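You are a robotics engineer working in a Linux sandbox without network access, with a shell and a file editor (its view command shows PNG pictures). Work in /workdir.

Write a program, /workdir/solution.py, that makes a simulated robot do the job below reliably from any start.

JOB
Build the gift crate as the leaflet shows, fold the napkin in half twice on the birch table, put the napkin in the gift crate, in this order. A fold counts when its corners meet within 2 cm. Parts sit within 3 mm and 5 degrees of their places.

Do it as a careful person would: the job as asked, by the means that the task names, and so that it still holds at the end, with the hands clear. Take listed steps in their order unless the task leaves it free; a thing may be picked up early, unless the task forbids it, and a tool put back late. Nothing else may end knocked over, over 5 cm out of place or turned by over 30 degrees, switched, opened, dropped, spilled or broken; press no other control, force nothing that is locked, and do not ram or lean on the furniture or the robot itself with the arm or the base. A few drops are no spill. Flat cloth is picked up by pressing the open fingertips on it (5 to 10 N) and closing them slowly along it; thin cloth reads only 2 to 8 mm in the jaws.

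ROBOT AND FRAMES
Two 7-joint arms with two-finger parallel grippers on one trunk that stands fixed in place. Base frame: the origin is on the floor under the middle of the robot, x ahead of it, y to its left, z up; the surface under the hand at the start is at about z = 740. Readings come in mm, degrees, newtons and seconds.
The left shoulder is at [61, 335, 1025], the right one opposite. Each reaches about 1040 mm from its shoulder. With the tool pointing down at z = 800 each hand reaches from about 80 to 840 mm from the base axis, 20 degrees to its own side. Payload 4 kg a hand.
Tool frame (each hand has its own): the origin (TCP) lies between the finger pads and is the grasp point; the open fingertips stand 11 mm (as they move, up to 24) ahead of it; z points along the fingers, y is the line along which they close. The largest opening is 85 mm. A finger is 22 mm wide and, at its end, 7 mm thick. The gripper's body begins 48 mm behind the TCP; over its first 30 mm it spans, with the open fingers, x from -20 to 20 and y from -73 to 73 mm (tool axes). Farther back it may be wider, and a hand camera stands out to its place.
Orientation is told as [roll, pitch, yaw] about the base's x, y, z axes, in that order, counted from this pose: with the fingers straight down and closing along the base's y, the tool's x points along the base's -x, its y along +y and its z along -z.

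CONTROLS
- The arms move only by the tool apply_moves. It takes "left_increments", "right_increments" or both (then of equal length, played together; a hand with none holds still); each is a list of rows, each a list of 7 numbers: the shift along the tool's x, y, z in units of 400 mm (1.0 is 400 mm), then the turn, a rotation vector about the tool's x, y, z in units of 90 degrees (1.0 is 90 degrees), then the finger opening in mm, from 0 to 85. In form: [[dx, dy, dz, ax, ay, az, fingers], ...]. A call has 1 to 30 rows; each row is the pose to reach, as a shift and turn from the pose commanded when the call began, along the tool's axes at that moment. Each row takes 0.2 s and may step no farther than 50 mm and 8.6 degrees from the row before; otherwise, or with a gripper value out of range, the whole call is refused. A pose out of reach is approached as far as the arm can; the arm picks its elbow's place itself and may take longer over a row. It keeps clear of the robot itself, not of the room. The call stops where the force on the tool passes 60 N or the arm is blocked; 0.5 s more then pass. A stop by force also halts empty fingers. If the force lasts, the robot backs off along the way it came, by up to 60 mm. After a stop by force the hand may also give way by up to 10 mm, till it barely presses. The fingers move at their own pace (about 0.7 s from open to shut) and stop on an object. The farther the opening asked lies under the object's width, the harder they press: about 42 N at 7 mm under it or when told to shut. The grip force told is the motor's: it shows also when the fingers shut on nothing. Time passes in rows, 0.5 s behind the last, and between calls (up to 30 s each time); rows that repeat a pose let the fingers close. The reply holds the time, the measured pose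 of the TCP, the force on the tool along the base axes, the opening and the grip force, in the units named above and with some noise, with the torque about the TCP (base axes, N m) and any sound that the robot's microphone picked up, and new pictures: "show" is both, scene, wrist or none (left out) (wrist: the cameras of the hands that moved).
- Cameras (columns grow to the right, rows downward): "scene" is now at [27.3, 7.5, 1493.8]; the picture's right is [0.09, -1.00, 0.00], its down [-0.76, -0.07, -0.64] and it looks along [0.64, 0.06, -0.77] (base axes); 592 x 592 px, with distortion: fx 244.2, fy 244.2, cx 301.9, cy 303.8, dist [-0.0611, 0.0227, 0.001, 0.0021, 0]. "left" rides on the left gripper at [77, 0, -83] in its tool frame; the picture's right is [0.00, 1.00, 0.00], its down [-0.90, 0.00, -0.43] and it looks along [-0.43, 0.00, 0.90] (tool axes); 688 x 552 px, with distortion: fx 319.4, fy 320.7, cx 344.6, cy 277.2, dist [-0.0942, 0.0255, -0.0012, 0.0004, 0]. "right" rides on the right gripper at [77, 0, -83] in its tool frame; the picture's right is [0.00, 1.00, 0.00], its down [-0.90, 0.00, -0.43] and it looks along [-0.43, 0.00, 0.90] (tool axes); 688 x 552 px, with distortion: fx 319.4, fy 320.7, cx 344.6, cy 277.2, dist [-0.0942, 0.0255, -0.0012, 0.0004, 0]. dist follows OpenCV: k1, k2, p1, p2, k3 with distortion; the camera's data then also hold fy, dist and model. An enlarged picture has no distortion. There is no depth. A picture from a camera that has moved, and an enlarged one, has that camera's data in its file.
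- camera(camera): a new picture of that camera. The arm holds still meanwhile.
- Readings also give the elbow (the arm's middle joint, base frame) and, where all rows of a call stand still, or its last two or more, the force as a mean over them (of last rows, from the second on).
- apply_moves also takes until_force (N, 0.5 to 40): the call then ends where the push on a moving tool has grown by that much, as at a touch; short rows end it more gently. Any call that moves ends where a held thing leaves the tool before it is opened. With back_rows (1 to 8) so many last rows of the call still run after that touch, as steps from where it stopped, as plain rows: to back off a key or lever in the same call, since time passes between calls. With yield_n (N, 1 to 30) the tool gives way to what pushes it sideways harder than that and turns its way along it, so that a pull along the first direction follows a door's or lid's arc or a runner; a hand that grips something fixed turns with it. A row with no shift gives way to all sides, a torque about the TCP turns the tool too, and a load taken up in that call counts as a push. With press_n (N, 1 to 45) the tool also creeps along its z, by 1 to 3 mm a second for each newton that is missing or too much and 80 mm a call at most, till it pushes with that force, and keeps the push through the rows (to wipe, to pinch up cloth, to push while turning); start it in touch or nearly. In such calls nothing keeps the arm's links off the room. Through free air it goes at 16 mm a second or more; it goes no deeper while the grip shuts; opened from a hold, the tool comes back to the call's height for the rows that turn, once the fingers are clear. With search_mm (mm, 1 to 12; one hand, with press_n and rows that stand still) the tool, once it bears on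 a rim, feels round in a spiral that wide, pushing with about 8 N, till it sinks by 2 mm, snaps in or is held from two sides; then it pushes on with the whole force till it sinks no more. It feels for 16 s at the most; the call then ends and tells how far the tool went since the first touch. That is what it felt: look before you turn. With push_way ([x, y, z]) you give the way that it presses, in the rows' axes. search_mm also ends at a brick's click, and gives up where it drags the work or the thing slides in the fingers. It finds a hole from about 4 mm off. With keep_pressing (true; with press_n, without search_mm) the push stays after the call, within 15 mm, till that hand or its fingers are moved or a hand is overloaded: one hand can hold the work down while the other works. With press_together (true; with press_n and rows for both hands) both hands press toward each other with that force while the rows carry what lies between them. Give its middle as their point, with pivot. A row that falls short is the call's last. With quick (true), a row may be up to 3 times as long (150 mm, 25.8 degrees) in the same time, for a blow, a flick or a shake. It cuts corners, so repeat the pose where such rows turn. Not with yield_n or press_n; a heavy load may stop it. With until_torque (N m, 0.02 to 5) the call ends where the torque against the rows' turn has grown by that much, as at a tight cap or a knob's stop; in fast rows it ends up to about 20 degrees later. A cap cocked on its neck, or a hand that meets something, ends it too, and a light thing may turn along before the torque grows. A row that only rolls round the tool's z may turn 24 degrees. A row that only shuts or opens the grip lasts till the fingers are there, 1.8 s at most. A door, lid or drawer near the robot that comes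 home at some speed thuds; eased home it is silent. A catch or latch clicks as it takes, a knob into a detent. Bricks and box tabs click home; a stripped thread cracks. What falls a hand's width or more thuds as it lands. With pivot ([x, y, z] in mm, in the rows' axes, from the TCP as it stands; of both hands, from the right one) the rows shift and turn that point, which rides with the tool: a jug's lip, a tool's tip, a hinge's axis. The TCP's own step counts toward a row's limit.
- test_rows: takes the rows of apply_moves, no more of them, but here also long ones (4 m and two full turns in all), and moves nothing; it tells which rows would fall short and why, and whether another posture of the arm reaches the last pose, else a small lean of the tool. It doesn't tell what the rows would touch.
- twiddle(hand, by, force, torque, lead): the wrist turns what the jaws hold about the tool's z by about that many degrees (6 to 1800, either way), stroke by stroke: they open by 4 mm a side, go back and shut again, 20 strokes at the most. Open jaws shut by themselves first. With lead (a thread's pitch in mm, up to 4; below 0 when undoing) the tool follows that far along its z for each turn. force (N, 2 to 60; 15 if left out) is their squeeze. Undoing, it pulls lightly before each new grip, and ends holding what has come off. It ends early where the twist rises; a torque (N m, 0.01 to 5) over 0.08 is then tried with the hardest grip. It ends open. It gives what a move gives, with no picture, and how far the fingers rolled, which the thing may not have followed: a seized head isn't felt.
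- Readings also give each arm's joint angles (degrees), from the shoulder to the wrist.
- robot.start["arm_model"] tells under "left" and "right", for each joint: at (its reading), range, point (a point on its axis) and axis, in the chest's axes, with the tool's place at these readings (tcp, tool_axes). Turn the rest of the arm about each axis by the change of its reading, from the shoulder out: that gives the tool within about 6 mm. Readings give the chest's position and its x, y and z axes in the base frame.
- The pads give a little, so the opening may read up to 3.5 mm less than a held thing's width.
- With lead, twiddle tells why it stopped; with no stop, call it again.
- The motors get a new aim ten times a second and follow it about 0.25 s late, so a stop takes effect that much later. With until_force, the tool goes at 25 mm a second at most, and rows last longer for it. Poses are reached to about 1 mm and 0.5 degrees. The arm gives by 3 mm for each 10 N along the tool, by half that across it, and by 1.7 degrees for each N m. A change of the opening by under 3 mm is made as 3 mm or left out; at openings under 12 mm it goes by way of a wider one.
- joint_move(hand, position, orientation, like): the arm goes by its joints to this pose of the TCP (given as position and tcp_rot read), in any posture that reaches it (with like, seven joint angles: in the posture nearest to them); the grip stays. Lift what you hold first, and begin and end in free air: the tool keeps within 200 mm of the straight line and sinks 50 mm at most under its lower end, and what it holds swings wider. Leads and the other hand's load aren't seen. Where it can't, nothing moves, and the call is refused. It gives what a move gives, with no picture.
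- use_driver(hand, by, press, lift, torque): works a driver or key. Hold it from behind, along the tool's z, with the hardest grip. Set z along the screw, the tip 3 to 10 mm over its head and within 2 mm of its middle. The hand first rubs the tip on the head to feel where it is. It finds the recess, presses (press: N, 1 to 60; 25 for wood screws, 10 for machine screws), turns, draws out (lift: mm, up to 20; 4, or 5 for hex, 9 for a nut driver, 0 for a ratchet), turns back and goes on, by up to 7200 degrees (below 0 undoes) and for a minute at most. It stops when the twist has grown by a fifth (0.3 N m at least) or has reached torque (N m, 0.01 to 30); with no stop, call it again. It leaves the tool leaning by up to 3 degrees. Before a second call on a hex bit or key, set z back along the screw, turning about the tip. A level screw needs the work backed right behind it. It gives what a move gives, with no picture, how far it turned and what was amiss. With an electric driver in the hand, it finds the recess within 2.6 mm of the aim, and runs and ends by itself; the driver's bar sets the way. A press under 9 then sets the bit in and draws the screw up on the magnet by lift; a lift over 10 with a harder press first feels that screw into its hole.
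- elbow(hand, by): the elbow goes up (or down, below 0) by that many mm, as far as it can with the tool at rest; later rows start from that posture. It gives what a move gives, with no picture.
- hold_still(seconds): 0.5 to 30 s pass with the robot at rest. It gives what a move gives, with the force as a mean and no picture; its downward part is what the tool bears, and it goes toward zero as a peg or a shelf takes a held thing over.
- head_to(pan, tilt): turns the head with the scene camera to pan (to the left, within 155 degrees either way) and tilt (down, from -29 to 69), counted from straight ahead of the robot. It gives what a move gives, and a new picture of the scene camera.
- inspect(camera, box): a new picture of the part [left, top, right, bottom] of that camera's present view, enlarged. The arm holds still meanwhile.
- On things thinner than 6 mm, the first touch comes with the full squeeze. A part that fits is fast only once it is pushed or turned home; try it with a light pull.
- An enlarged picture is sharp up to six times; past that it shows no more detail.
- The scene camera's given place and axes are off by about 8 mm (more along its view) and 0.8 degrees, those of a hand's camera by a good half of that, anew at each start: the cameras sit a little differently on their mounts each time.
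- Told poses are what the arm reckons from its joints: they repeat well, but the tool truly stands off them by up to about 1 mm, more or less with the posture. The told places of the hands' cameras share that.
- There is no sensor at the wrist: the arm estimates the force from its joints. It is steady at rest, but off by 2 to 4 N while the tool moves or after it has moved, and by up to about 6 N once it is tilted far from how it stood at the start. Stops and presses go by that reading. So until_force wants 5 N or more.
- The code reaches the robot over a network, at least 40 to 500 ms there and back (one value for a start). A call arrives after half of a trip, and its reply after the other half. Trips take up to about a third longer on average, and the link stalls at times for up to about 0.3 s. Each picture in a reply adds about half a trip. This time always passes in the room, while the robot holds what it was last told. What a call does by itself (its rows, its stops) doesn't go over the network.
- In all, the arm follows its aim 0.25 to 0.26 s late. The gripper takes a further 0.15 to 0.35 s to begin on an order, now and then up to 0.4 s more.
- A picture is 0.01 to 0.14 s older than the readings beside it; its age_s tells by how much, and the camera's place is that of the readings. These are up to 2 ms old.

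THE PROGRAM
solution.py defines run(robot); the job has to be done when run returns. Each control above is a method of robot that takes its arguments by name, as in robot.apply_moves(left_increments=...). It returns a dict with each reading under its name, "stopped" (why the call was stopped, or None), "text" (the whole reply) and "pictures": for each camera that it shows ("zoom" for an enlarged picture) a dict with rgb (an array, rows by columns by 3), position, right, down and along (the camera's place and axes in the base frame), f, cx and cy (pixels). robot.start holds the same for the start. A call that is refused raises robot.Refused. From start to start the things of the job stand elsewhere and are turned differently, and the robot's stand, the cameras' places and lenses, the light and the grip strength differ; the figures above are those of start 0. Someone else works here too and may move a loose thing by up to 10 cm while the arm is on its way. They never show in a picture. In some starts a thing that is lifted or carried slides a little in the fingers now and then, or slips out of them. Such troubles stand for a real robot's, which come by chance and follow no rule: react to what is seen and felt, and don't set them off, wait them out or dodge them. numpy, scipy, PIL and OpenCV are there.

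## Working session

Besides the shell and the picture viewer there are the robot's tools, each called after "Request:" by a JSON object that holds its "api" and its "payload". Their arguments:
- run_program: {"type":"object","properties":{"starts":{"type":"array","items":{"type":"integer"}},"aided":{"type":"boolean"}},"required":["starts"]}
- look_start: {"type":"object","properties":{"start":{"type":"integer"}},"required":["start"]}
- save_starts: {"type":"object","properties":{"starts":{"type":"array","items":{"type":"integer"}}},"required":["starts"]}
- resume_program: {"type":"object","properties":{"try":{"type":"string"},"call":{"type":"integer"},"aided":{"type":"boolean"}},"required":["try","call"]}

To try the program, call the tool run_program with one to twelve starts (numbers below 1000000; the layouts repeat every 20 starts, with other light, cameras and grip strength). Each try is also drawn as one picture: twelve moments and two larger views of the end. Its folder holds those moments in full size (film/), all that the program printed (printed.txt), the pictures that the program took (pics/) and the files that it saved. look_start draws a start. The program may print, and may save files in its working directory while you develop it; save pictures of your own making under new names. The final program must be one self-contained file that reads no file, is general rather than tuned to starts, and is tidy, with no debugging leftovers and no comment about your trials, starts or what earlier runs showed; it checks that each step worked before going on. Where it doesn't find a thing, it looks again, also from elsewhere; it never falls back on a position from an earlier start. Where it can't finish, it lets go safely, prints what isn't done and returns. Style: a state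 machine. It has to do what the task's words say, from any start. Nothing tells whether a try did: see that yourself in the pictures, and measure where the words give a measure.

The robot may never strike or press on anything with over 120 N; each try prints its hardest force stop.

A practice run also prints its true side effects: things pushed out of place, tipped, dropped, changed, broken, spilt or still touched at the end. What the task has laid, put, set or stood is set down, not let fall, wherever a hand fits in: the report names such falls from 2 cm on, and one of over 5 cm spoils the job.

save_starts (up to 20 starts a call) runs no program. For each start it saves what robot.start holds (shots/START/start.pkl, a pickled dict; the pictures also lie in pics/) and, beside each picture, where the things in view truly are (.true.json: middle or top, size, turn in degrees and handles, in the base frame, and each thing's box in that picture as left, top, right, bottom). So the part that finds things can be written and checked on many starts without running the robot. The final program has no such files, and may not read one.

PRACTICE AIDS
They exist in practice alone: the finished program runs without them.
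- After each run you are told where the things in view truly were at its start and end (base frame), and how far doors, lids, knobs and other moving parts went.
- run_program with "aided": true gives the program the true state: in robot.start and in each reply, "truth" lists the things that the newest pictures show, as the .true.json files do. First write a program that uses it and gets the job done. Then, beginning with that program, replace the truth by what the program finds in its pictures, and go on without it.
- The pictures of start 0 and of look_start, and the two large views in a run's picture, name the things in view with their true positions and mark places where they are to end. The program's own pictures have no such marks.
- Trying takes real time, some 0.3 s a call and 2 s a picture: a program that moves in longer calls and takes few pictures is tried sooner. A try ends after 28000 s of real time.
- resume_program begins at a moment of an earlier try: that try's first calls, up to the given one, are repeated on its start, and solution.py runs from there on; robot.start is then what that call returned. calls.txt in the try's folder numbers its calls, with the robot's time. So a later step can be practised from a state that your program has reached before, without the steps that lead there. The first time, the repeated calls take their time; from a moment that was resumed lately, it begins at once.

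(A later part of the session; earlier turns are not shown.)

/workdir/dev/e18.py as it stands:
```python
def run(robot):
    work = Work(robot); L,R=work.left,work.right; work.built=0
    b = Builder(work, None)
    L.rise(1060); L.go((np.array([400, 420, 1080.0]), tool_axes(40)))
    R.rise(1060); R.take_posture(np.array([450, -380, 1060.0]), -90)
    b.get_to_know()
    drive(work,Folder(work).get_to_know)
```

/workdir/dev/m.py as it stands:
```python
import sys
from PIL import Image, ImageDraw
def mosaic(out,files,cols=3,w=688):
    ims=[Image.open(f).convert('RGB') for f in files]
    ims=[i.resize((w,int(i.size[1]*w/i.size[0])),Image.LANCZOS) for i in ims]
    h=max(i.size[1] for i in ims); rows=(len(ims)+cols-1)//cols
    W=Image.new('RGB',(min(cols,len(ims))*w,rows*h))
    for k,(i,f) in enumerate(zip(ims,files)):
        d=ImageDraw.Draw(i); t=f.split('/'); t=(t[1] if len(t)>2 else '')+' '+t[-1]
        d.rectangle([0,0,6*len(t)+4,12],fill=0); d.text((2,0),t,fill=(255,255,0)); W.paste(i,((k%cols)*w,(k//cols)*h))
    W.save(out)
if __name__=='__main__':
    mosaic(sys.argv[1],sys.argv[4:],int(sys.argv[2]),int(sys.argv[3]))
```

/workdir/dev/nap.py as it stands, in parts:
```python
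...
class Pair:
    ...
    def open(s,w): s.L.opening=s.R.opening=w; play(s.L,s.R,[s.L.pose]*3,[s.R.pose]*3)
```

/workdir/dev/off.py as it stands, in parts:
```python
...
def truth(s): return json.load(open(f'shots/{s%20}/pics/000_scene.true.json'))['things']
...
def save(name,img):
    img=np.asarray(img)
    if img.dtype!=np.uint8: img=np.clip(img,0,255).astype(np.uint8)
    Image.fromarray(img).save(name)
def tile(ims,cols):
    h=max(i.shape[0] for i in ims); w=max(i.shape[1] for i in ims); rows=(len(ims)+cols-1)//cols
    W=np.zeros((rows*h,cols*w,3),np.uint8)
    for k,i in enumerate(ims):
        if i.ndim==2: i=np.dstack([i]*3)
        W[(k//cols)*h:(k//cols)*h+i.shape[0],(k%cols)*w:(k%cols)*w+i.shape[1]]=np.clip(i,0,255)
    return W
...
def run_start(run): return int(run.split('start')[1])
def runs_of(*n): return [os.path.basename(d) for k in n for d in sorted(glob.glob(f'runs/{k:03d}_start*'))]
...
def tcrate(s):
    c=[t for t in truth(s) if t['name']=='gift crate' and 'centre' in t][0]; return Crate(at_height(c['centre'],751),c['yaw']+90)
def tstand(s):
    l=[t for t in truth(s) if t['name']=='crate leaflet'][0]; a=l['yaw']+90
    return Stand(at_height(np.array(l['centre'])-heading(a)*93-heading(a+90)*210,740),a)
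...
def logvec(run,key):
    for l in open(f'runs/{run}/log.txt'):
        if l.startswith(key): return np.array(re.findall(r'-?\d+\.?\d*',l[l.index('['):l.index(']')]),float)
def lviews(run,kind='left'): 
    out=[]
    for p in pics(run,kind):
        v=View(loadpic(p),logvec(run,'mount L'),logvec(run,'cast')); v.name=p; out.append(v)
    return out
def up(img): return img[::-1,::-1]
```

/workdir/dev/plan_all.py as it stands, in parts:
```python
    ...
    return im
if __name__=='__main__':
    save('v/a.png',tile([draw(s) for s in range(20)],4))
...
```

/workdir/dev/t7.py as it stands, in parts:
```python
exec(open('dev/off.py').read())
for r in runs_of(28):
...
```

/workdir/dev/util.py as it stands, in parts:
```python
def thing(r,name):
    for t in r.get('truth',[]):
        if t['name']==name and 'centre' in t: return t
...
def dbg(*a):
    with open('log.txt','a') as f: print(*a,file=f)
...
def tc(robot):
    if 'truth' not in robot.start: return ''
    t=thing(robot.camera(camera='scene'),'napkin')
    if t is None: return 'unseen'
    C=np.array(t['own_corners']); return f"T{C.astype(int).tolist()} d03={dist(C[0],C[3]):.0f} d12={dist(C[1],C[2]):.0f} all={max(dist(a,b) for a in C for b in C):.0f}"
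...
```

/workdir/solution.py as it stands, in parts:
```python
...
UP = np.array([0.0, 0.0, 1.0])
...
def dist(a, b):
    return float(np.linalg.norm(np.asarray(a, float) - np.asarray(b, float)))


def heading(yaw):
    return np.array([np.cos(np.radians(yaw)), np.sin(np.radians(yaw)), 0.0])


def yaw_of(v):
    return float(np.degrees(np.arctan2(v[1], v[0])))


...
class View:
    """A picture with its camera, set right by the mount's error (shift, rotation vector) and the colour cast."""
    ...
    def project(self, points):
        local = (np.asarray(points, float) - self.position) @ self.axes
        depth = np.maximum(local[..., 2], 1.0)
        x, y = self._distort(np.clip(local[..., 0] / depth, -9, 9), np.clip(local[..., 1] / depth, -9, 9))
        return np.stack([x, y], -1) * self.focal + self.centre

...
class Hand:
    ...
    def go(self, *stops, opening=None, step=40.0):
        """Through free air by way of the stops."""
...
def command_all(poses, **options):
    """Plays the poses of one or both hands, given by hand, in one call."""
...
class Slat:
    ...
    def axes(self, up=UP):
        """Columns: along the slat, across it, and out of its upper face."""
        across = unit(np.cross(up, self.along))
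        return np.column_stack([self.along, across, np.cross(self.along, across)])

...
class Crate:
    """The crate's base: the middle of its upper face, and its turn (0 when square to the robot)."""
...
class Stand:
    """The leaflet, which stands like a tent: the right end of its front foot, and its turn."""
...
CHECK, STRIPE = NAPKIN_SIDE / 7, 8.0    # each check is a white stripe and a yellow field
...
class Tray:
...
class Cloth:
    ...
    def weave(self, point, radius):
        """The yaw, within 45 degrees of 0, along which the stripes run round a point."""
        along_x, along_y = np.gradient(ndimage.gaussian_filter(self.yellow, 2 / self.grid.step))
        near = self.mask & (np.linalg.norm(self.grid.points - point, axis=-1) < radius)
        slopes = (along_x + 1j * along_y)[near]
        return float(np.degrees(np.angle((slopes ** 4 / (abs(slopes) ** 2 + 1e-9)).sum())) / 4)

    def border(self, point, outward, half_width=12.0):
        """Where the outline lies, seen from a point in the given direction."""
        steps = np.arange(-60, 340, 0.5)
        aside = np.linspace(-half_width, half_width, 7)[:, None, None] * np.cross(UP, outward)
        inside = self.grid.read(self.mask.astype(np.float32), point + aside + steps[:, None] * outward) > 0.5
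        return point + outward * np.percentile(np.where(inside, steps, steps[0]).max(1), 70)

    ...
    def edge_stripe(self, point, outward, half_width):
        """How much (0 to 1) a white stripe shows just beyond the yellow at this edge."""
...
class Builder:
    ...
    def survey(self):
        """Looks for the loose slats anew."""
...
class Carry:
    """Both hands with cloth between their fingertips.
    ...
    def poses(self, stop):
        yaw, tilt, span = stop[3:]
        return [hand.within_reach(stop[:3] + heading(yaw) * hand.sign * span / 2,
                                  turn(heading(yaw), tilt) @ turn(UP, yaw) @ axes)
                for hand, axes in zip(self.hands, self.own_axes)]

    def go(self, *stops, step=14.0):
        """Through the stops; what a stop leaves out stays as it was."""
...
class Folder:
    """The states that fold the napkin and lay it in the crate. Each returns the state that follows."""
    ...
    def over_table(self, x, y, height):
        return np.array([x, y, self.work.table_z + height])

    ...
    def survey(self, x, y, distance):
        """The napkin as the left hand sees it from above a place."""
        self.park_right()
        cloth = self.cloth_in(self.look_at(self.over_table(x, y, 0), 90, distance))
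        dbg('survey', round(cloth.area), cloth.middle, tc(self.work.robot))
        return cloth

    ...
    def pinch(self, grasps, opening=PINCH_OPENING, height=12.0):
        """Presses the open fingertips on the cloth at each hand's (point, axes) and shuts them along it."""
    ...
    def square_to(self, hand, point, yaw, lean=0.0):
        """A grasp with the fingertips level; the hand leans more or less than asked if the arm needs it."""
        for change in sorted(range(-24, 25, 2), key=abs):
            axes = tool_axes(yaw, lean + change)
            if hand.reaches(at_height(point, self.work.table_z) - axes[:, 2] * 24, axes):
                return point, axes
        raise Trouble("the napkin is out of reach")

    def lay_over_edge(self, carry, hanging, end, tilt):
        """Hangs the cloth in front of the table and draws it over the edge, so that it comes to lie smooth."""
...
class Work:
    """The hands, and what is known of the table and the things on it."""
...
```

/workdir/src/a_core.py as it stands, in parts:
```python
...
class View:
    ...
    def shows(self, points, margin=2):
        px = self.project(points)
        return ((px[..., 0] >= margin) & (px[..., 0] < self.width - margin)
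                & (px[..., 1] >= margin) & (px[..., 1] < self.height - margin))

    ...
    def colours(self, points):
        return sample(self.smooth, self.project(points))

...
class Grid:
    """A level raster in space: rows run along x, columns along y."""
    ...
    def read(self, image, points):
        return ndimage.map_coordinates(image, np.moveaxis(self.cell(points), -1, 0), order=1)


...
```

Request:
{"api": "run_program", "payload": {"starts": [101,105,114,117], "aided": true}}

```text
start 101: the program ran to its end; ended at 147 s after 77 calls; force stops 0; side effects: gift napkin is still touched; picture: runs/029_start101/film.png
truly, at the start (base frame, mm): gift crate middle [400.0, -20.0, 770.0], turned -73.0 degrees; purple slat middle [218.0, -189.0, 744.0], turned -89.0 degrees; purple slat middle [284.0, -320.0, 752.0], turned -90.0 degrees; orange slat middle [461.0, -318.0, 752.0], turned -90.0 degrees; orange slat middle [497.0, -320.0, 752.0], turned -90.0 degrees; purple slat middle [319.0, -322.0, 752.0], turned -90.0 degrees; purple slat middle [355.0, -318.0, 752.0], turned -90.0 degrees; orange slat middle [636.0, -317.0, 744.0], turned -90.0 degrees; orange slat middle [568.0, -318.0, 752.0], turned -90.0 degrees; purple slat middle [390.0, -320.0, 752.0], turned -90.0 degrees; purple slat middle [426.0, -322.0, 752.0], turned -90.0 degrees; napkin middle [614.0, 462.0, 759.0], its own corners [[556.0, 567.0, 745.0], [519.0, 389.0, 756.0], [669.0, 353.0, 745.0], [712.0, 530.0, 745.0]], 30% lying open; birch table top [498.0, 100.0, 740.0], turned -90.0 degrees; gift crate top [400.0, -20.0, 751.0], turned -73.0 degrees; crate leaflet middle [669.0, 36.0, 873.0], turned -91.0 degrees; slat board middle [408.0,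 -320.0, 744.0], turned -90.0 degrees
truly, at the end (base frame, mm): gift crate middle [400.0, -20.0, 770.0], turned -73.0 degrees; purple slat middle [218.0, -189.0, 744.0], turned -89.0 degrees; purple slat middle [284.0, -320.0, 752.0], turned -90.0 degrees; orange slat middle [497.0, -320.0, 752.0], turned -90.0 degrees; purple slat middle [319.0, -322.0, 752.0], turned -90.0 degrees; purple slat middle [355.0, -318.0, 752.0], turned -90.0 degrees; orange slat middle [636.0, -317.0, 744.0], turned -90.0 degrees; orange slat middle [568.0, -318.0, 752.0], turned -90.0 degrees; purple slat middle [390.0, -320.0, 752.0], turned -90.0 degrees; napkin middle [428.0, 360.0, 752.0], its own corners [[294.0, 501.0, 747.0], [338.0, 250.0, 759.0], [564.0, 229.0, 742.0], [584.0, 501.0, 745.0]], 76% lying open; birch table top [498.0, 100.0, 740.0], turned -90.0 degrees; gift crate top [400.0, -20.0, 751.0], turned -73.0 degrees; napkin tray middle [612.0, 461.0, 748.0], turned -102.0 degrees; crate leaflet middle [669.0, 36.0, 873.0], turned -91.0 degrees

start 105: the program ran to its end; ended at 208 s after 81 calls; force stops 0; side effects: gift napkin is still touched; picture: runs/029_start105/film.png
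truly, at the start (base frame, mm): gift crate middle [404.0, -109.0, 770.0], turned -85.0 degrees; purple slat middle [240.0, -425.0, 752.0], turned -89.0 degrees; purple slat middle [276.0, -426.0, 752.0], turned -89.0 degrees; orange slat middle [453.0, -419.0, 752.0], turned -89.0 degrees; orange slat middle [514.0, -470.0, 752.0], turned -94.0 degrees; purple slat middle [312.0, -427.0, 752.0], turned -89.0 degrees; purple slat middle [347.0, -422.0, 752.0], turned -89.0 degrees; orange slat middle [696.0, -446.0, 744.0], turned -106.0 degrees; orange slat middle [560.0, -417.0, 752.0], turned -89.0 degrees; purple slat middle [382.0, -423.0, 752.0], turned -89.0 degrees; purple slat middle [418.0, -424.0, 752.0], turned -89.0 degrees; napkin middle [629.0, 319.0, 759.0], its own corners [[518.0, 365.0, 745.0], [600.0, 203.0, 756.0], [740.0, 269.0, 745.0], [662.0, 433.0, 745.0]], 30% lying open; birch table top [498.0, 0.0, 740.0], turned -90.0 degrees; gift crate top [404.0, -109.0, 751.0], turned -85.0 degrees; crate leaflet middle [654.0, -57.0, 873.0], turned -88.0 degrees; slat board middle [400.0, -423.0, 744.0], turned -89.0 degrees
truly, at the end (base frame, mm): gift crate middle [404.0, -109.0, 770.0], turned -85.0 degrees; purple slat middle [240.0, -425.0, 752.0], turned -89.0 degrees; purple slat middle [276.0, -426.0, 752.0], turned -89.0 degrees; orange slat middle [453.0, -419.0, 752.0], turned -89.0 degrees; purple slat middle [312.0, -427.0, 752.0], turned -89.0 degrees; purple slat middle [347.0, -422.0, 752.0], turned -89.0 degrees; orange slat middle [696.0, -446.0, 744.0], turned -106.0 degrees; orange slat middle [560.0, -417.0, 752.0], turned -89.0 degrees; purple slat middle [382.0, -423.0, 752.0], turned -89.0 degrees; purple slat middle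 [418.0, -424.0, 752.0], turned -89.0 degrees; napkin middle [375.0, 374.0, 864.0], its own corners [[355.0, 380.0, 1021.0], [352.0, 426.0, 826.0], [401.0, 248.0, 741.0], [386.0, 445.0, 750.0]], 15% lying open; birch table top [498.0, 0.0, 740.0], turned -90.0 degrees; gift crate top [404.0, -109.0, 751.0], turned -85.0 degrees; napkin tray middle [626.0, 317.0, 748.0], turned -63.0 degrees

start 114: the program ran to its end; ended at 352 s after 150 calls; force stops 0; side effects: none; picture: runs/029_start114/film.png
truly, at the start (base frame, mm): gift crate middle [502.0, -185.0, 770.0], turned -80.0 degrees; purple slat middle [348.0, -468.0, 752.0], turned -90.0 degrees; purple slat middle [384.0, -470.0, 752.0], turned -90.0 degrees; orange slat middle [561.0, -468.0, 752.0], turned -90.0 degrees; orange slat middle [597.0, -470.0, 752.0], turned -90.0 degrees; purple slat middle [419.0, -472.0, 752.0], turned -90.0 degrees; purple slat middle [455.0, -468.0, 752.0], turned -90.0 degrees; orange slat middle [733.0, -479.0, 744.0], turned -98.0 degrees; orange slat middle [668.0, -468.0, 752.0], turned -90.0 degrees; purple slat middle [490.0, -470.0, 752.0], turned -90.0 degrees; purple slat middle [526.0, -472.0, 752.0], turned -90.0 degrees; napkin middle [757.0, 267.0, 759.0], its own corners [[659.0, 336.0, 745.0], [704.0, 160.0, 756.0], [855.0, 194.0, 745.0], [815.0, 371.0, 745.0]], 30% lying open; birch table top [598.0, -50.0, 740.0], turned -90.0 degrees; gift crate top [502.0, -185.0, 751.0], turned -80.0 degrees; slat board middle [508.0, -470.0, 744.0], turned -90.0 degrees; crate leaflet middle [766.0, -105.0, 873.0], turned -91.0 degrees
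truly, at the end (base frame, mm): gift crate middle [502.0, -185.0, 770.0], turned -80.0 degrees; purple slat middle [348.0, -468.0, 752.0], turned -90.0 degrees; purple slat middle [384.0, -470.0, 752.0], turned -90.0 degrees; orange slat middle [561.0, -468.0, 752.0], turned -90.0 degrees; orange slat middle [597.0, -470.0, 752.0], turned -90.0 degrees; purple slat middle [419.0, -472.0, 752.0], turned -90.0 degrees; purple slat middle [455.0, -468.0, 752.0], turned -90.0 degrees; orange slat middle [733.0, -479.0, 744.0], turned -98.0 degrees; orange slat middle [668.0, -468.0, 752.0], turned -90.0 degrees; purple slat middle [490.0, -470.0, 752.0], turned -90.0 degrees; purple slat middle [526.0, -472.0, 752.0], turned -90.0 degrees; napkin middle [439.0, 290.0, 745.0], its own corners [[304.0, 331.0, 745.0], [364.0, 242.0, 741.0], [408.0, 183.0, 741.0], [334.0, 215.0, 742.0]], 34% lying open; birch table top [598.0, -50.0, 740.0], turned -90.0 degrees; gift crate top [502.0, -185.0, 751.0], turned -80.0 degrees; slat board middle [508.0, -470.0, 744.0], turned -90.0 degrees; napkin tray middle [754.0, 265.0, 748.0], turned -76.0 degrees

start 117: the program ran to its end; ended at 284 s after 124 calls; force stops 0; side effects: none; picture: runs/029_start117/film.png
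truly, at the start (base frame, mm): gift crate middle [406.0, -103.0, 770.0], turned -93.0 degrees; purple slat middle [252.0, -412.0, 752.0], turned -90.0 degrees; purple slat middle [287.0, -414.0, 752.0], turned -90.0 degrees; orange slat middle [465.0, -413.0, 752.0], turned -90.0 degrees; orange slat middle [500.0, -415.0, 752.0], turned -90.0 degrees; purple slat middle [323.0, -416.0, 752.0], turned -90.0 degrees; purple slat middle [358.0, -412.0, 752.0], turned -90.0 degrees; orange slat middle [536.0, -417.0, 752.0], turned -90.0 degrees; orange slat middle [571.0, -413.0, 752.0], turned -90.0 degrees; purple slat middle [394.0, -414.0, 752.0], turned -90.0 degrees; purple slat middle [429.0, -417.0, 752.0], turned -90.0 degrees; napkin middle [630.0, 402.0, 759.0], its own corners [[590.0, 515.0, 745.0], [524.0, 346.0, 756.0], [666.0, 286.0, 745.0], [737.0, 453.0, 745.0]], 30% lying open; birch table top [498.0, 0.0, 740.0], turned -90.0 degrees; gift crate top [406.0, -103.0, 751.0], turned -93.0 degrees; slat board middle [412.0, -414.0, 744.0], turned -90.0 degrees; crate leaflet middle [646.0, -44.0, 873.0], turned -89.0 degrees
truly, at the end (base frame, mm): gift crate middle [406.0, -103.0, 770.0], turned -93.0 degrees; napkin middle [340.0, 305.0, 742.0], its own corners [[301.0, 478.0, 742.0], [278.0, 165.0, 742.0], [252.0, 138.0, 741.0], [241.0, 460.0, 743.0]], 60% lying open; napkin tray middle [631.0, 400.0, 748.0], turned -111.0 degrees; crate leaflet middle [646.0, -44.0, 873.0], turned -89.0 degrees
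```

```bash
cd /workdir; for d in runs/029_*; do echo "#### $d"; sed -n '/^- get_to/,$p' $d/log.txt | grep -v '^pegs' | cut -c1-260 | sed 's/array//g; s/  */ /g'; grep pegs $d/log.txt | tail -1; done
```

```text
#### runs/029_start101
- get_to_know
mount L [ 2.13 3.22 1.54 0.1 -0.43 -0.29] 0.29877637326717377
cast [ 0.05 -0.11]
edges 205.0 688.784099192596 343.53666611283336
- free_corner
tray [615.77 460.09 755.74] -12.0 0.6859846489770076 corner [-77.02 84.53 6. ] T[[556, 567, 745], [519, 389, 756], [669, 353, 745], [712, 530, 745]] d03=160 d12=155 all=242
snatch 2.0
- draw_out
corner [517. 395.78 755.74] T[[464, 622, 741], [509, 387, 756], [678, 357, 745], [712, 530, 745]] d03=265 d12=172 all=341
touch [([543.11, 428.96, 745.3 ])]
pinch [2.8] T[[463, 623, 746], [523, 409, 754], [678, 356, 745], [710, 529, 745]] d03=264 d12=164 all=343
- spread
survey 67761 [448.5 364.53 741.74] T[[289, 494, 752], [315, 244, 741], [580, 248, 742], [593, 498, 745]] d03=304 d12=265 all=381
corners [([299. , 484.78, 741.74]), ([314. , 259.78, 741.74])] 3.814074834290352
touch [([319.78, 474.81, 741.52]), ([333.52, 272.1 , 741.92])]
pinch [6.8, 2.5] T[[309, 500, 749], [322, 246, 745], [573, 238, 742], [585, 505, 745]] d03=276 d12=251 all=372
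INTERRUPTED stopped in row 4 (left hand): the held thing left the tool; the commanded pose is now the measured one
- recover
t=147.0 left p=[319.8 475.6 808.1] rot=[-0.2, -0.1, 93.8] F=[-1.4, -0.6, -2.2] w=0.0 q=[-24, 24, 7, 133, -7, 23, 123] stop=stopped in row 4 (left hand): the held thing left the tool; the commanded pose is now the 
t=147.0 right p=[333.7 272.1 805.2] rot=[0.0, 0.0, -86.1] F=[-0.4, 1.1, -0.5] w=2.5 q=[57, 64, -24, 49, 23, 71, 18] stop=stopped in row 4 (left hand): the held thing left the tool; the commanded pose is now the 
TROUBLE stopped
pegs [ 2.13  3.22  1.54  0.1  -0.43 -0.29  0.21  1.65 -0.02 -0.03] 0.29574254841359315
#### runs/029_start105
- get_to_know
mount L [-3.3 7.07 3.36 -0.2 -0.54 0.02] 0.2799101918935776
cast [ 0.04 -0.07]
edges 200.0 596.6225119090466 311.6225119090466
- free_corner
tray [631.67 320.66 755.29] 28.5 0.5499598826680865 corner [-83.86 92.15 6. ] T[[518, 365, 745], [600, 203, 756], [740, 269, 745], [662, 433, 745]] d03=159 d12=155 all=242
snatch 1.9
- draw_out
corner [593. 199.62 755.29] T[[418, 348, 741], [591, 195, 755], [746, 275, 745], [662, 434, 745]] d03=259 d12=175 all=336
touch [([591.17, 242.08, 745. ])]
pinch [4.0] T[[417, 345, 741], [589, 220, 750], [742, 271, 746], [660, 430, 745]] d03=257 d12=161 all=333
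- spread
survey 58443 [471.46 253.01 741.29] T[[346, 296, 742], [304, 146, 741], [580, 156, 743], [623, 375, 745]] d03=288 d12=276 all=393
corners [([351. , 345.62, 741.29]), ([311. , 151.62, 741.29])] -11.650299437537655
touch [([368.09, 330.96, 742.32]), ([335.17, 158.07, 751.73])]
pinch [6.0, 0.0] T[[352, 311, 752], [302, 147, 741], [580, 156, 743], [623, 375, 745]] d03=279 d12=278 all=394
INTERRUPTED the napkin has left the fingers
- recover
t=208.2 left p=[ 370.1 402.1 1045.7] rot=[0.6, -3.4, 90.4] F=[-0.1, 14.5, -10.2] w=1.9 q=[16, 2, 28, 105, 3, 73, 100] stop=None
t=208.2 right p=[ 373.1 230. 1056.2] rot=[1.6, 6.9, -90.1] F=[0.7, -15.0, 8.4] w=0.0 q=[52, 46, -26, 38, 18, 91, 22] stop=None
TROUBLE stopped
pegs [-3.3   7.07  3.36 -0.2  -0.54  0.02  0.63 -0.09  0.05  0.08] 0.35369344178526546
#### runs/029_start114
- get_to_know
mount L [ 0.02 -1.51 0.44 -0.26 -0.22 -0.12] 0.26452169567346573
cast [ 0.04 -0.08]
edges 302.0 546.0686800200482 261.0686800200482
- free_corner
tray [759.8 266. 755.81] 15.0 0.5514462045260837 corner [-55.5 62.56 6. ] T[[659, 336, 745], [704, 160, 756], [855, 194, 745], [815, 371, 745]] d03=160 d12=155 all=242
snatch 2.1
- draw_out
corner [699. 158.07 755.81] T[[556, 344, 741], [696, 153, 756], [861, 199, 745], [814, 372, 745]] d03=260 d12=172 all=338
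touch [([707.24, 199.28, 745.4 ])]
pinch [3.2] T[[554, 345, 742], [700, 179, 744], [858, 197, 746], [812, 370, 745]] d03=259 d12=159 all=338
- spread
survey 52977 [578.08 211.57 741.81] T[[463, 341, 745], [429, 109, 754], [688, 106, 742], [725, 316, 745]] d03=263 d12=259 all=361
corners [([466. , 328.07, 741.81]), ([428. , 116.07, 741.81])] -10.162083194000758
touch [([484.02, 313.57, 741.42]), ([450.35, 123.97, 741.62])]
pinch [2.5, 1.5] T[[488, 334, 747], [449, 108, 753], [661, 83, 743], [721, 299, 745]] d03=236 d12=214 all=332
taut 282.61674643219493 [2.5, 1.5] [[-1.0, -3.6, -1.8], [0.8, 4.0, -0.7]]
hang T[[471, 420, 1034], [472, 105, 1039], [466, 137, 781], [444, 411, 806]] d03=230 d12=260 all=386
laid T[[620, 420, 752], [619, 105, 759], [390, 111, 741], [415, 432, 744]] d03=206 d12=230 all=386
- fold_once
survey 72780 [513.93 260.64 741.81] T[[606, 419, 746], [623, 110, 747], [390, 111, 741], [412, 432, 742]] d03=194 d12=233 all=385
mid [407.1 403.79 741.81] [577.74 392.77 741.81] 0.18891322113091852 -0.2551512451111441 1.176657801204923 [582.15 399. 741.81]
mid [389.12 133.19 741.81] [526.08 124.34 741.81] 0.3866475258914494 -0.2551512451111441 0.05664825439453125 [529.13 109.52 741.81]
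touch [([581.23, 382.84, 742.82]), ([530.66, 125.44, 741.62])]
pinch [3.6, 4.0] T[[586, 420, 749], [598, 115, 750], [406, 115, 741], [438, 434, 742]] d03=149 d12=192 all=357
hang T[[650, 354, 825], [550, 133, 763], [512, 97, 784], [527, 397, 749]] d03=151 d12=56 all=302 [([581.56, 383.39, 912.4 ]), ([532.58, 125.69, 913.1 ])]
laid T[[416, 347, 741], [353, 145, 741], [381, 94, 741], [348, 413, 742]] d03=95 d12=58 all=321
- fold_twice
survey 49585 [433.91 262.56 741.81] T[[416, 347, 741], [353, 145, 741], [381, 94, 741], [345, 413, 742]] d03=97 d12=58 all=321
frame [[340.0, 403.0, 742.0], [379.0, 95.0, 742.0], [522.0, 113.0, 742.0], [514.0, 424.0, 742.0]] [3.308852513631185, 0.13930797576904297]
mid [499.61 247.48 741.81] 0.2633659698704286 [520.88 254.37 741.81]
mid [371.62 232.09 741.81] 0.4129743563515458 [349.68 233.18 741.81]
touch [([496.02, 250.97, 743.04]), ([366.04, 235.92, 744.16])]
pinch [2.9, 4.0] T[[421, 338, 740], [362, 150, 741], [379, 115, 741], [357, 404, 742]] d03=92 d12=39 all=290
hang T[[496, 210, 741], [402, 234, 777], [375, 228, 792], [390, 264, 742]] d03=119 d12=31 all=133 [([496.21, 251.42, 915.53]), ([367.55, 236.08, 913.95])]
laid T[[304, 330, 745], [364, 242, 741], [408, 183, 741], [334, 215, 742]] d03=119 d12=74 all=180
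- put_in_crate
survey 32412 [436.9 285.06 741.81] T[[304, 331, 745], [364, 242, 741], [408, 183, 741], [334, 215, 742]] d03=120 d12=74 all=181
pegs [ 0.02 -1.51  0.44 -0.26 -0.22 -0.12  0.8   0.03 -0.6   0.01] 0.7717990263547237
#### runs/029_start117
- get_to_know
mount L [-1.6 -1.79 -0.5 -0.79 0.14 0.09] 0.2751563861966133
cast [ 0.04 -0.11]
edges 206.0 587.0904419766803 302.09044197668027
- free_corner
tray [631.76 400.13 756.19] -21.0 0.7146060075078693 corner [-77.32 84.89 6. ] T[[590, 515, 745], [524, 346, 756], [666, 286, 745], [737, 453, 745]] d03=160 d12=155 all=241
snatch 1.9
- draw_out
corner [534. 345.09 756.19] T[[514, 569, 741], [522, 339, 755], [671, 283, 745], [738, 453, 745]] d03=252 d12=159 all=326
touch [([565.11, 374.53, 746. ])]
pinch [3.5] T[[515, 572, 743], [534, 360, 747], [670, 283, 747], [738, 453, 744]] d03=253 d12=156 all=328
- spread
survey 58006 [454.43 354.13 742.19] T[[342, 509, 748], [312, 241, 743], [600, 265, 741], [635, 421, 745]] d03=306 d12=289 all=370
corners [([350. , 499.09, 742.19]), ([323. , 247.09, 742.19])] -6.115503566285398
touch [([368.99, 485.82, 741.52]), ([343.6 , 256.86, 741.42])]
pinch [8.0, 1.6] T[[362, 509, 749], [331, 235, 742], [583, 243, 741], [622, 450, 745]] d03=267 d12=252 all=362
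taut 291.51190897888193 [1.9, 1.6] [[0.1, -4.6, -1.4], [0.3, 1.5, 0.0]]
hang T[[364, 469, 1032], [359, 166, 997], [367, 142, 778], [383, 450, 768]] d03=265 d12=220 all=414
laid T[[519, 472, 747], [489, 156, 743], [276, 141, 741], [275, 462, 743]] d03=244 d12=214 all=411
- fold_once
survey 78073 [404.85 298.23 742.19] T[[516, 472, 745], [478, 172, 741], [278, 141, 741], [276, 462, 743]] d03=240 d12=202 all=408
mid [275.9 424.64 742.19] [447.4 424.77 742.19] 0.3737196945883181 0.15760304814686527 0.9851421188630491 [451.38 454.27 742.19]
mid [279.61 164.74 742.19] [454.11 164.88 742.19] 0.41255879120460326 0.15760304814686527 0.2599126980785156 [458.12 145.68 742.19]
touch [([451.24, 438.46, 741.72]), ([458.48, 162.64, 741.32])]
pinch [1.9, 4.5] T[[492, 475, 747], [460, 173, 740], [298, 141, 741], [292, 462, 743]] d03=200 d12=165 all=386
hang T[[466, 477, 804], [472, 168, 780], [458, 137, 753], [436, 456, 743]] d03=71 d12=43 all=344 [([451.54, 437.67, 913.7 ]), ([457.22, 162.02, 912.1 ])]
laid T[[302, 478, 742], [278, 165, 742], [252, 138, 741], [242, 460, 743]] d03=63 d12=37 all=344
- fold_twice
survey 53446 [331.91 297.76 742.19] T[[301, 478, 742], [278, 165, 742], [252, 138, 741], [241, 460, 743]] d03=63 d12=37 all=344
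frame [[241.0, 443.0, 742.0], [254.0, 142.0, 742.0], [424.0, 144.0, 742.0], [417.0, 449.0, 742.0]] [1.6278848007670221, 0.5746150764556044]
mid [398.92 278.21 742.19] 0.3508021826130011 [420.25 283.04 742.19]
mid [261.13 275.24 742.19] 0.40109481028134186 [239.99 278.42 742.19]
INTERRUPTED the arm fell short
- recover
t=280.2 left p=[397.3 282.7 823.3] rot=[0.1, -8.1, -178.0] F=[1.2, 1.0, 1.6] w=44.5 q=[23, 31, 23, 117, -18, 44, 10] stop=None
t=283.6 right p=[264. 228.8 868.9] rot=[0.2, 15.0, -167.9] F=[0.4, 0.1, 0.6] w=44.0 q=[82, 43, 10, 78, 8, 52, -68] stop=None
TROUBLE stopped
pegs [-1.6  -1.79 -0.5  -0.79  0.14  0.09  0.7  -1.22  0.12  0.05] 0.16726191327153955
```

```bash
cd /workdir; cat > dev/ortho.py <<'E'
# usage: ortho.py run(s) : index list -> v/a.png
exec(open('dev/off.py').read())
def ortho(v,r,step=1.25):
    tb=np.array([t for t in truth(run_start(r)) if t['name']=='birch table'][0]['top'])
    g=Grid((tb[0]-320,tb[1]+30),(tb[0]+180,tb[1]+600),742,step); im=v.colours(g.points)*v.shows(g.points)[...,None]
    im=np.ascontiguousarray(up(np.clip(im*200/max(np.percentile(im[...,0],85),1),0,255))).astype(np.uint8)
    cv2.putText(im,r[:3]+r[9:]+' '+v.name[-12:-9],(3,14),0,0.5,(255,255,255),1); return im
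if __name__=='__main__':
    idx=eval(sys.argv[2]); ims=[]; step=float(sys.argv[4]) if len(sys.argv)>4 else 1.25
    for r in runs_of(*eval('['+sys.argv[1]+']')):
        V=lviews(r); ims+=[ortho(V[k],r,step) for k in idx if -len(V)<=k<len(V)]
    save('v/a.png',tile(ims,int(sys.argv[3])))
E
python3 dev/ortho.py 29 "[9,10,11]" 4
```

```text
(no output)
```

View /workdir/v/a.png

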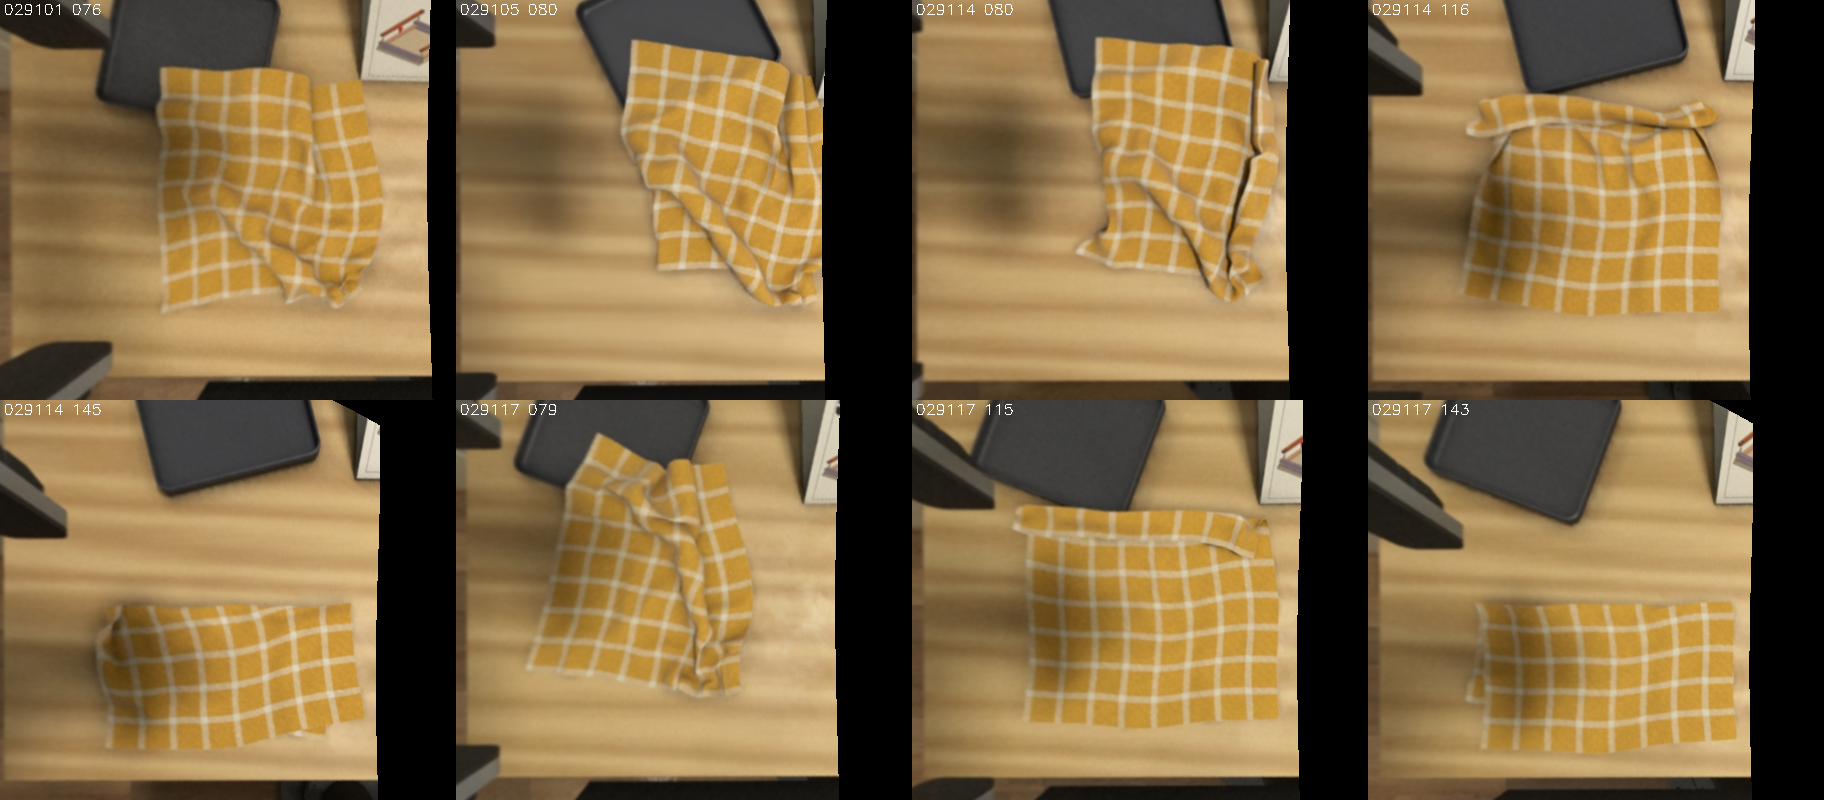

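```bash
cd /workdir; cat > dev/mk <<'E'
# usage: mk eN [run to restore from]
cd /workdir; cat src/*.py dev/util.py dev/$1.py > solution.py
if [ -n "$2" ]; then python3 - $2 >> solution.py <<'F'
import sys
exec(open('dev/off.py').read())
out={}
for r in sys.argv[1].split(','):
    s=run_start(r); c=tcrate(s); k=tstand(s); L=open(f'runs/{r}/log.txt').read()
    e=re.search(r'edges (.*)',L); t=re.search(r'tray \[(.*?)\] (\S+)',L)
    out[r]=dict(crate=(c.middle.tolist(),c.yaw),stand=(k.corner.tolist(),yaw_of(k.axes[:,0])),mount=logvec(r,'mount L').tolist() if 'mount L' in L else None,cast=logvec(r,'cast').tolist() if e else None,
      edges=[float(x) for x in e.group(1).split()] if e else None,tray=([float(x) for x in t.group(1).split()],float(t.group(2))) if t else None)
print('SAVED=',list(out.values()))
F
fi
python3 -c "import solution"
E
cat >> dev/util.py <<'E'
def restore(robot,built=0):
    w=Work(robot); w.built=built
    c=thing(robot.camera(camera='scene'),'gift crate')
    S=min(SAVED,key=lambda s:dist(s['crate'][0][:2],c['centre'][:2])) if c else SAVED[0]
    w.crate=Crate(*S['crate']); w.stand=Stand(*S['stand']); f=Folder(w)
    if S['mount']:
        w.left.mount=np.array(S['mount']); w.left.cast=np.array(S['cast']); f.near_edge,f.left_edge,f.lane=S['edges']; f.tray=Tray(*S['tray'])
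        dbg('mount L',w.left.mount); dbg('cast',w.left.cast); dbg('edges',*S['edges']); dbg('tray',f.tray.middle,f.tray.yaw)
    return w,f
def spy(robot,P,half=90):
    v=View(robot.camera(camera='scene')['pictures']['scene'])
    u,w=v.project(np.array(P,float)); u=np.clip(u,half,592-half); w=np.clip(w,half,592-half)
    robot.inspect(camera='scene',box=[int(u-half),int(w-half),int(u+half),int(w+half)])
def shake(carry,v,n=2,hold=2):
    rows=[]
    for k in range(n):
        for sg in (1,-1): rows+=[carry.poses(carry.stop+np.r_[np.array(v)*sg,0,0,0])]*hold
    rows+=[carry.poses(carry.stop)]*4
    s=command_all(dict(zip(carry.hands,zip(*rows))),quick=True); dbg('shake',v,hold,s,[h.width for h in carry.hands],tc(carry.hands[0].robot))
E
grep -n "camera\|^.*feel" runs/029_start117/calls.txt | tail -22 | cut -c1-100; tail -3 runs/029_start117/calls.txt | cut -c1-150
cat > dev/e19.py <<'E'
def midpinch(f,dist_in):
    cloth = f.survey(f.near_edge + 170, f.lane-30, 290)
    point = f.over_table(f.near_edge + 150, cloth.middle[1], 2)
    yaw = cloth.weave(point, 110); ahead, aside = heading(yaw), heading(yaw + 90)
    point = (cloth.border(point, aside) + cloth.border(point, -aside)) / 2
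    stripe = cloth.edge_stripe(point, -ahead, 110); grasps = {}
    for hand in (f.left, f.right):
        inner = cloth.border(point, aside * hand.sign) - aside * hand.sign * 20
        middle=cloth.border(inner, -ahead)+ahead*(dist_in-STRIPE*(stripe>0.5))
        side_stripe = cloth.edge_stripe(point, aside * hand.sign, 50)
        edge = cloth.border(middle, aside * hand.sign) + aside * hand.sign * STRIPE * (side_stripe > 0.5)
        dbg('mid', cloth.border(inner, -ahead), round(stripe,2), round(side_stripe,2), edge)
        grasps[hand] = f.square_to(hand, edge - aside * hand.sign * 16, yaw + 90 * hand.sign)
    f.pinch(grasps); return Carry(f.left,f.right)
def run(robot):
    w,f=restore(robot)
    c=midpinch(f,160)
    c.go((c.middle + UP * 80,), (c.middle + UP * 200,)); dbg('hang',tc(robot),[h.tip for h in c.hands]); spy(robot,c.middle-UP*80)
    c.go((c.middle-[100,0,0],),step=25); c.go((c.middle+[100,0,0],),step=45); dbg('swing',tc(robot))
    shake(c,[25,0,0]); shake(c,[45,0,0]); shake(c,[0,0,20],hold=1); spy(robot,c.middle-UP*80)
    f.lay_over_edge(c,155,205,22); f.survey(f.near_edge+130,f.lane-30,270)
E
bash dev/mk e19 029_start117
```

```text
26:26 63.9 s camera
28:28 67.0 s camera
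30:30 70.7 s camera
32:32 73.2 s camera
35:35 79.7 s camera
37:37 83.5 s camera
38:38 84.5 s camera
46:46 107.4 s camera
47:47 108.0 s camera
55:55 128.3 s camera
63:63 147.4 s camera
64:64 148.0 s camera
80:80 182.1 s camera
85:85 195.2 s camera
89:89 208.8 s camera
94:94 218.2 s camera
95:95 218.9 s camera
110:110 250.0 s camera
112:112 254.3 s camera
115:115 264.2 s camera
120:120 273.6 s camera
121:121 274.3 s camera
122 278.1 s apply_moves
123 280.2 s apply_moves
124 283.6 s apply_moves
```

Request:
{"api": "resume_program", "payload": {"try": "029_start117", "call": 94, "aided": true}}

```text
start 117: the program ran to its end; ended at 290 s after 43 calls; force stops 0; side effects: none; picture: runs/030_start117/film.png
truly, at the start (base frame, mm): gift crate middle [406.0, -103.0, 770.0], turned -93.0 degrees; purple slat middle [252.0, -412.0, 752.0], turned -90.0 degrees; purple slat middle [287.0, -414.0, 752.0], turned -90.0 degrees; orange slat middle [465.0, -413.0, 752.0], turned -90.0 degrees; orange slat middle [500.0, -415.0, 752.0], turned -90.0 degrees; purple slat middle [323.0, -416.0, 752.0], turned -90.0 degrees; purple slat middle [358.0, -412.0, 752.0], turned -90.0 degrees; orange slat middle [536.0, -417.0, 752.0], turned -90.0 degrees; orange slat middle [571.0, -413.0, 752.0], turned -90.0 degrees; purple slat middle [394.0, -414.0, 752.0], turned -90.0 degrees; purple slat middle [429.0, -417.0, 752.0], turned -90.0 degrees; napkin middle [630.0, 402.0, 759.0], its own corners [[590.0, 515.0, 745.0], [524.0, 346.0, 756.0], [666.0, 286.0, 745.0], [737.0, 453.0, 745.0]], 30% lying open; birch table top [498.0, 0.0, 740.0], turned -90.0 degrees; gift crate top [406.0, -103.0, 751.0], turned -93.0 degrees; slat board middle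 [412.0, -414.0, 744.0], turned -90.0 degrees; crate leaflet middle [646.0, -44.0, 873.0], turned -89.0 degrees
truly, at the end (base frame, mm): gift crate middle [406.0, -103.0, 770.0], turned -93.0 degrees; purple slat middle [252.0, -412.0, 752.0], turned -90.0 degrees; purple slat middle [287.0, -414.0, 752.0], turned -90.0 degrees; orange slat middle [465.0, -413.0, 752.0], turned -90.0 degrees; orange slat middle [500.0, -415.0, 752.0], turned -90.0 degrees; purple slat middle [323.0, -416.0, 752.0], turned -90.0 degrees; purple slat middle [358.0, -412.0, 752.0], turned -90.0 degrees; orange slat middle [536.0, -417.0, 752.0], turned -90.0 degrees; orange slat middle [571.0, -413.0, 752.0], turned -90.0 degrees; purple slat middle [394.0, -414.0, 752.0], turned -90.0 degrees; purple slat middle [429.0, -417.0, 752.0], turned -90.0 degrees; napkin middle [343.0, 307.0, 743.0], its own corners [[273.0, 475.0, 741.0], [266.0, 163.0, 741.0], [267.0, 145.0, 741.0], [273.0, 467.0, 744.0]], 51% lying open; birch table top [498.0, 0.0, 740.0], turned -90.0 degrees; gift crate top [406.0, -103.0, 751.0], turned -93.0 degrees; crate leaflet middle [646.0, -44.0, 873.0], turned -89.0 degrees; slat board middle [412.0, -414.0, 744.0], turned -90.0 degrees
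```

```bash
cd /workdir; cat > dev/lg <<'E'
cd /workdir; for d in runs/$(printf %03d $1)_*; do echo "#### $d"; grep -vE "^(pegs|mount|cast|crate|slat|held|down|grip|hover|thread|in hole|seat|find crate|== [1-9] |- (choose|inspect|take|aim|thread|seat|check)_slat${2:+|$2})" $d/log.txt | sed 's/array//g; s/  */ /g; s/\. /.0/g; s/, /,/g' | cut -c1-230; tail -3 $d/printed.txt; done
E
bash dev/lg 30; python3 dev/m.py v/a.png 3 500 $(ls runs/030_*/pics/*zoom.png | tail -2) $(ls runs/030_*/pics/*left.png | tail -1)
```

```text
#### runs/030_start117
edges 206.0 587.0904419766803 302.09044197668027
tray [631.76 400.13 756.19] -21.0
survey 77738 [405.08 297.84 742.0] T[[516,472,745],[478,172,741],[278,141,741],[276,462,743]] d03=240 d12=202 all=408
mid [276.88 420.36 742.0] 0.15 1.27 [436.46 453.96 742.0]
mid [279.77 162.67 742.0] 0.15 0.46 [440.02 144.78 742.0]
touch [([436.18,437.74,741.62]),([439.76,160.08,741.32])]
pinch [1.9,1.9] T[[500,474,746],[466,177,742],[298,141,741],[296,463,743]] d03=204 d12=172 all=390
hang T[[448,472,801],[453,166,793],[439,144,791],[425,456,796]] d03=28 d12=26 all=328 [([436.73,438.24,938.5 ]),([439.5 ,160.84,936.8 ])]
swing T[[451,471,804],[459,166,797],[441,143,795],[430,455,797]] d03=27 d12=29 all=328
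shake [25,0,0] 2 None [1.9,1.9] T[[436,473,803],[449,166,797],[430,143,796],[419,461,800]] d03=21 d12=30 all=330
shake [45,0,0] 2 None [1.9,1.9] T[[437,474,804],[446,166,796],[428,143,796],[421,461,801]] d03=21 d12=29 all=331
shake [0,0,20] 1 None [1.9,1.9] T[[447,473,803],[450,166,796],[442,144,796],[431,463,799]] d03=19 d12=23 all=329
laid T[[273,475,741],[267,163,741],[267,145,741],[273,467,744]] d03=9 d12=18 all=330
survey 43465 [338.63 297.3 742.0] T[[273,475,741],[266,163,741],[267,145,741],[273,467,744]] d03=9 d12=18 all=330
```

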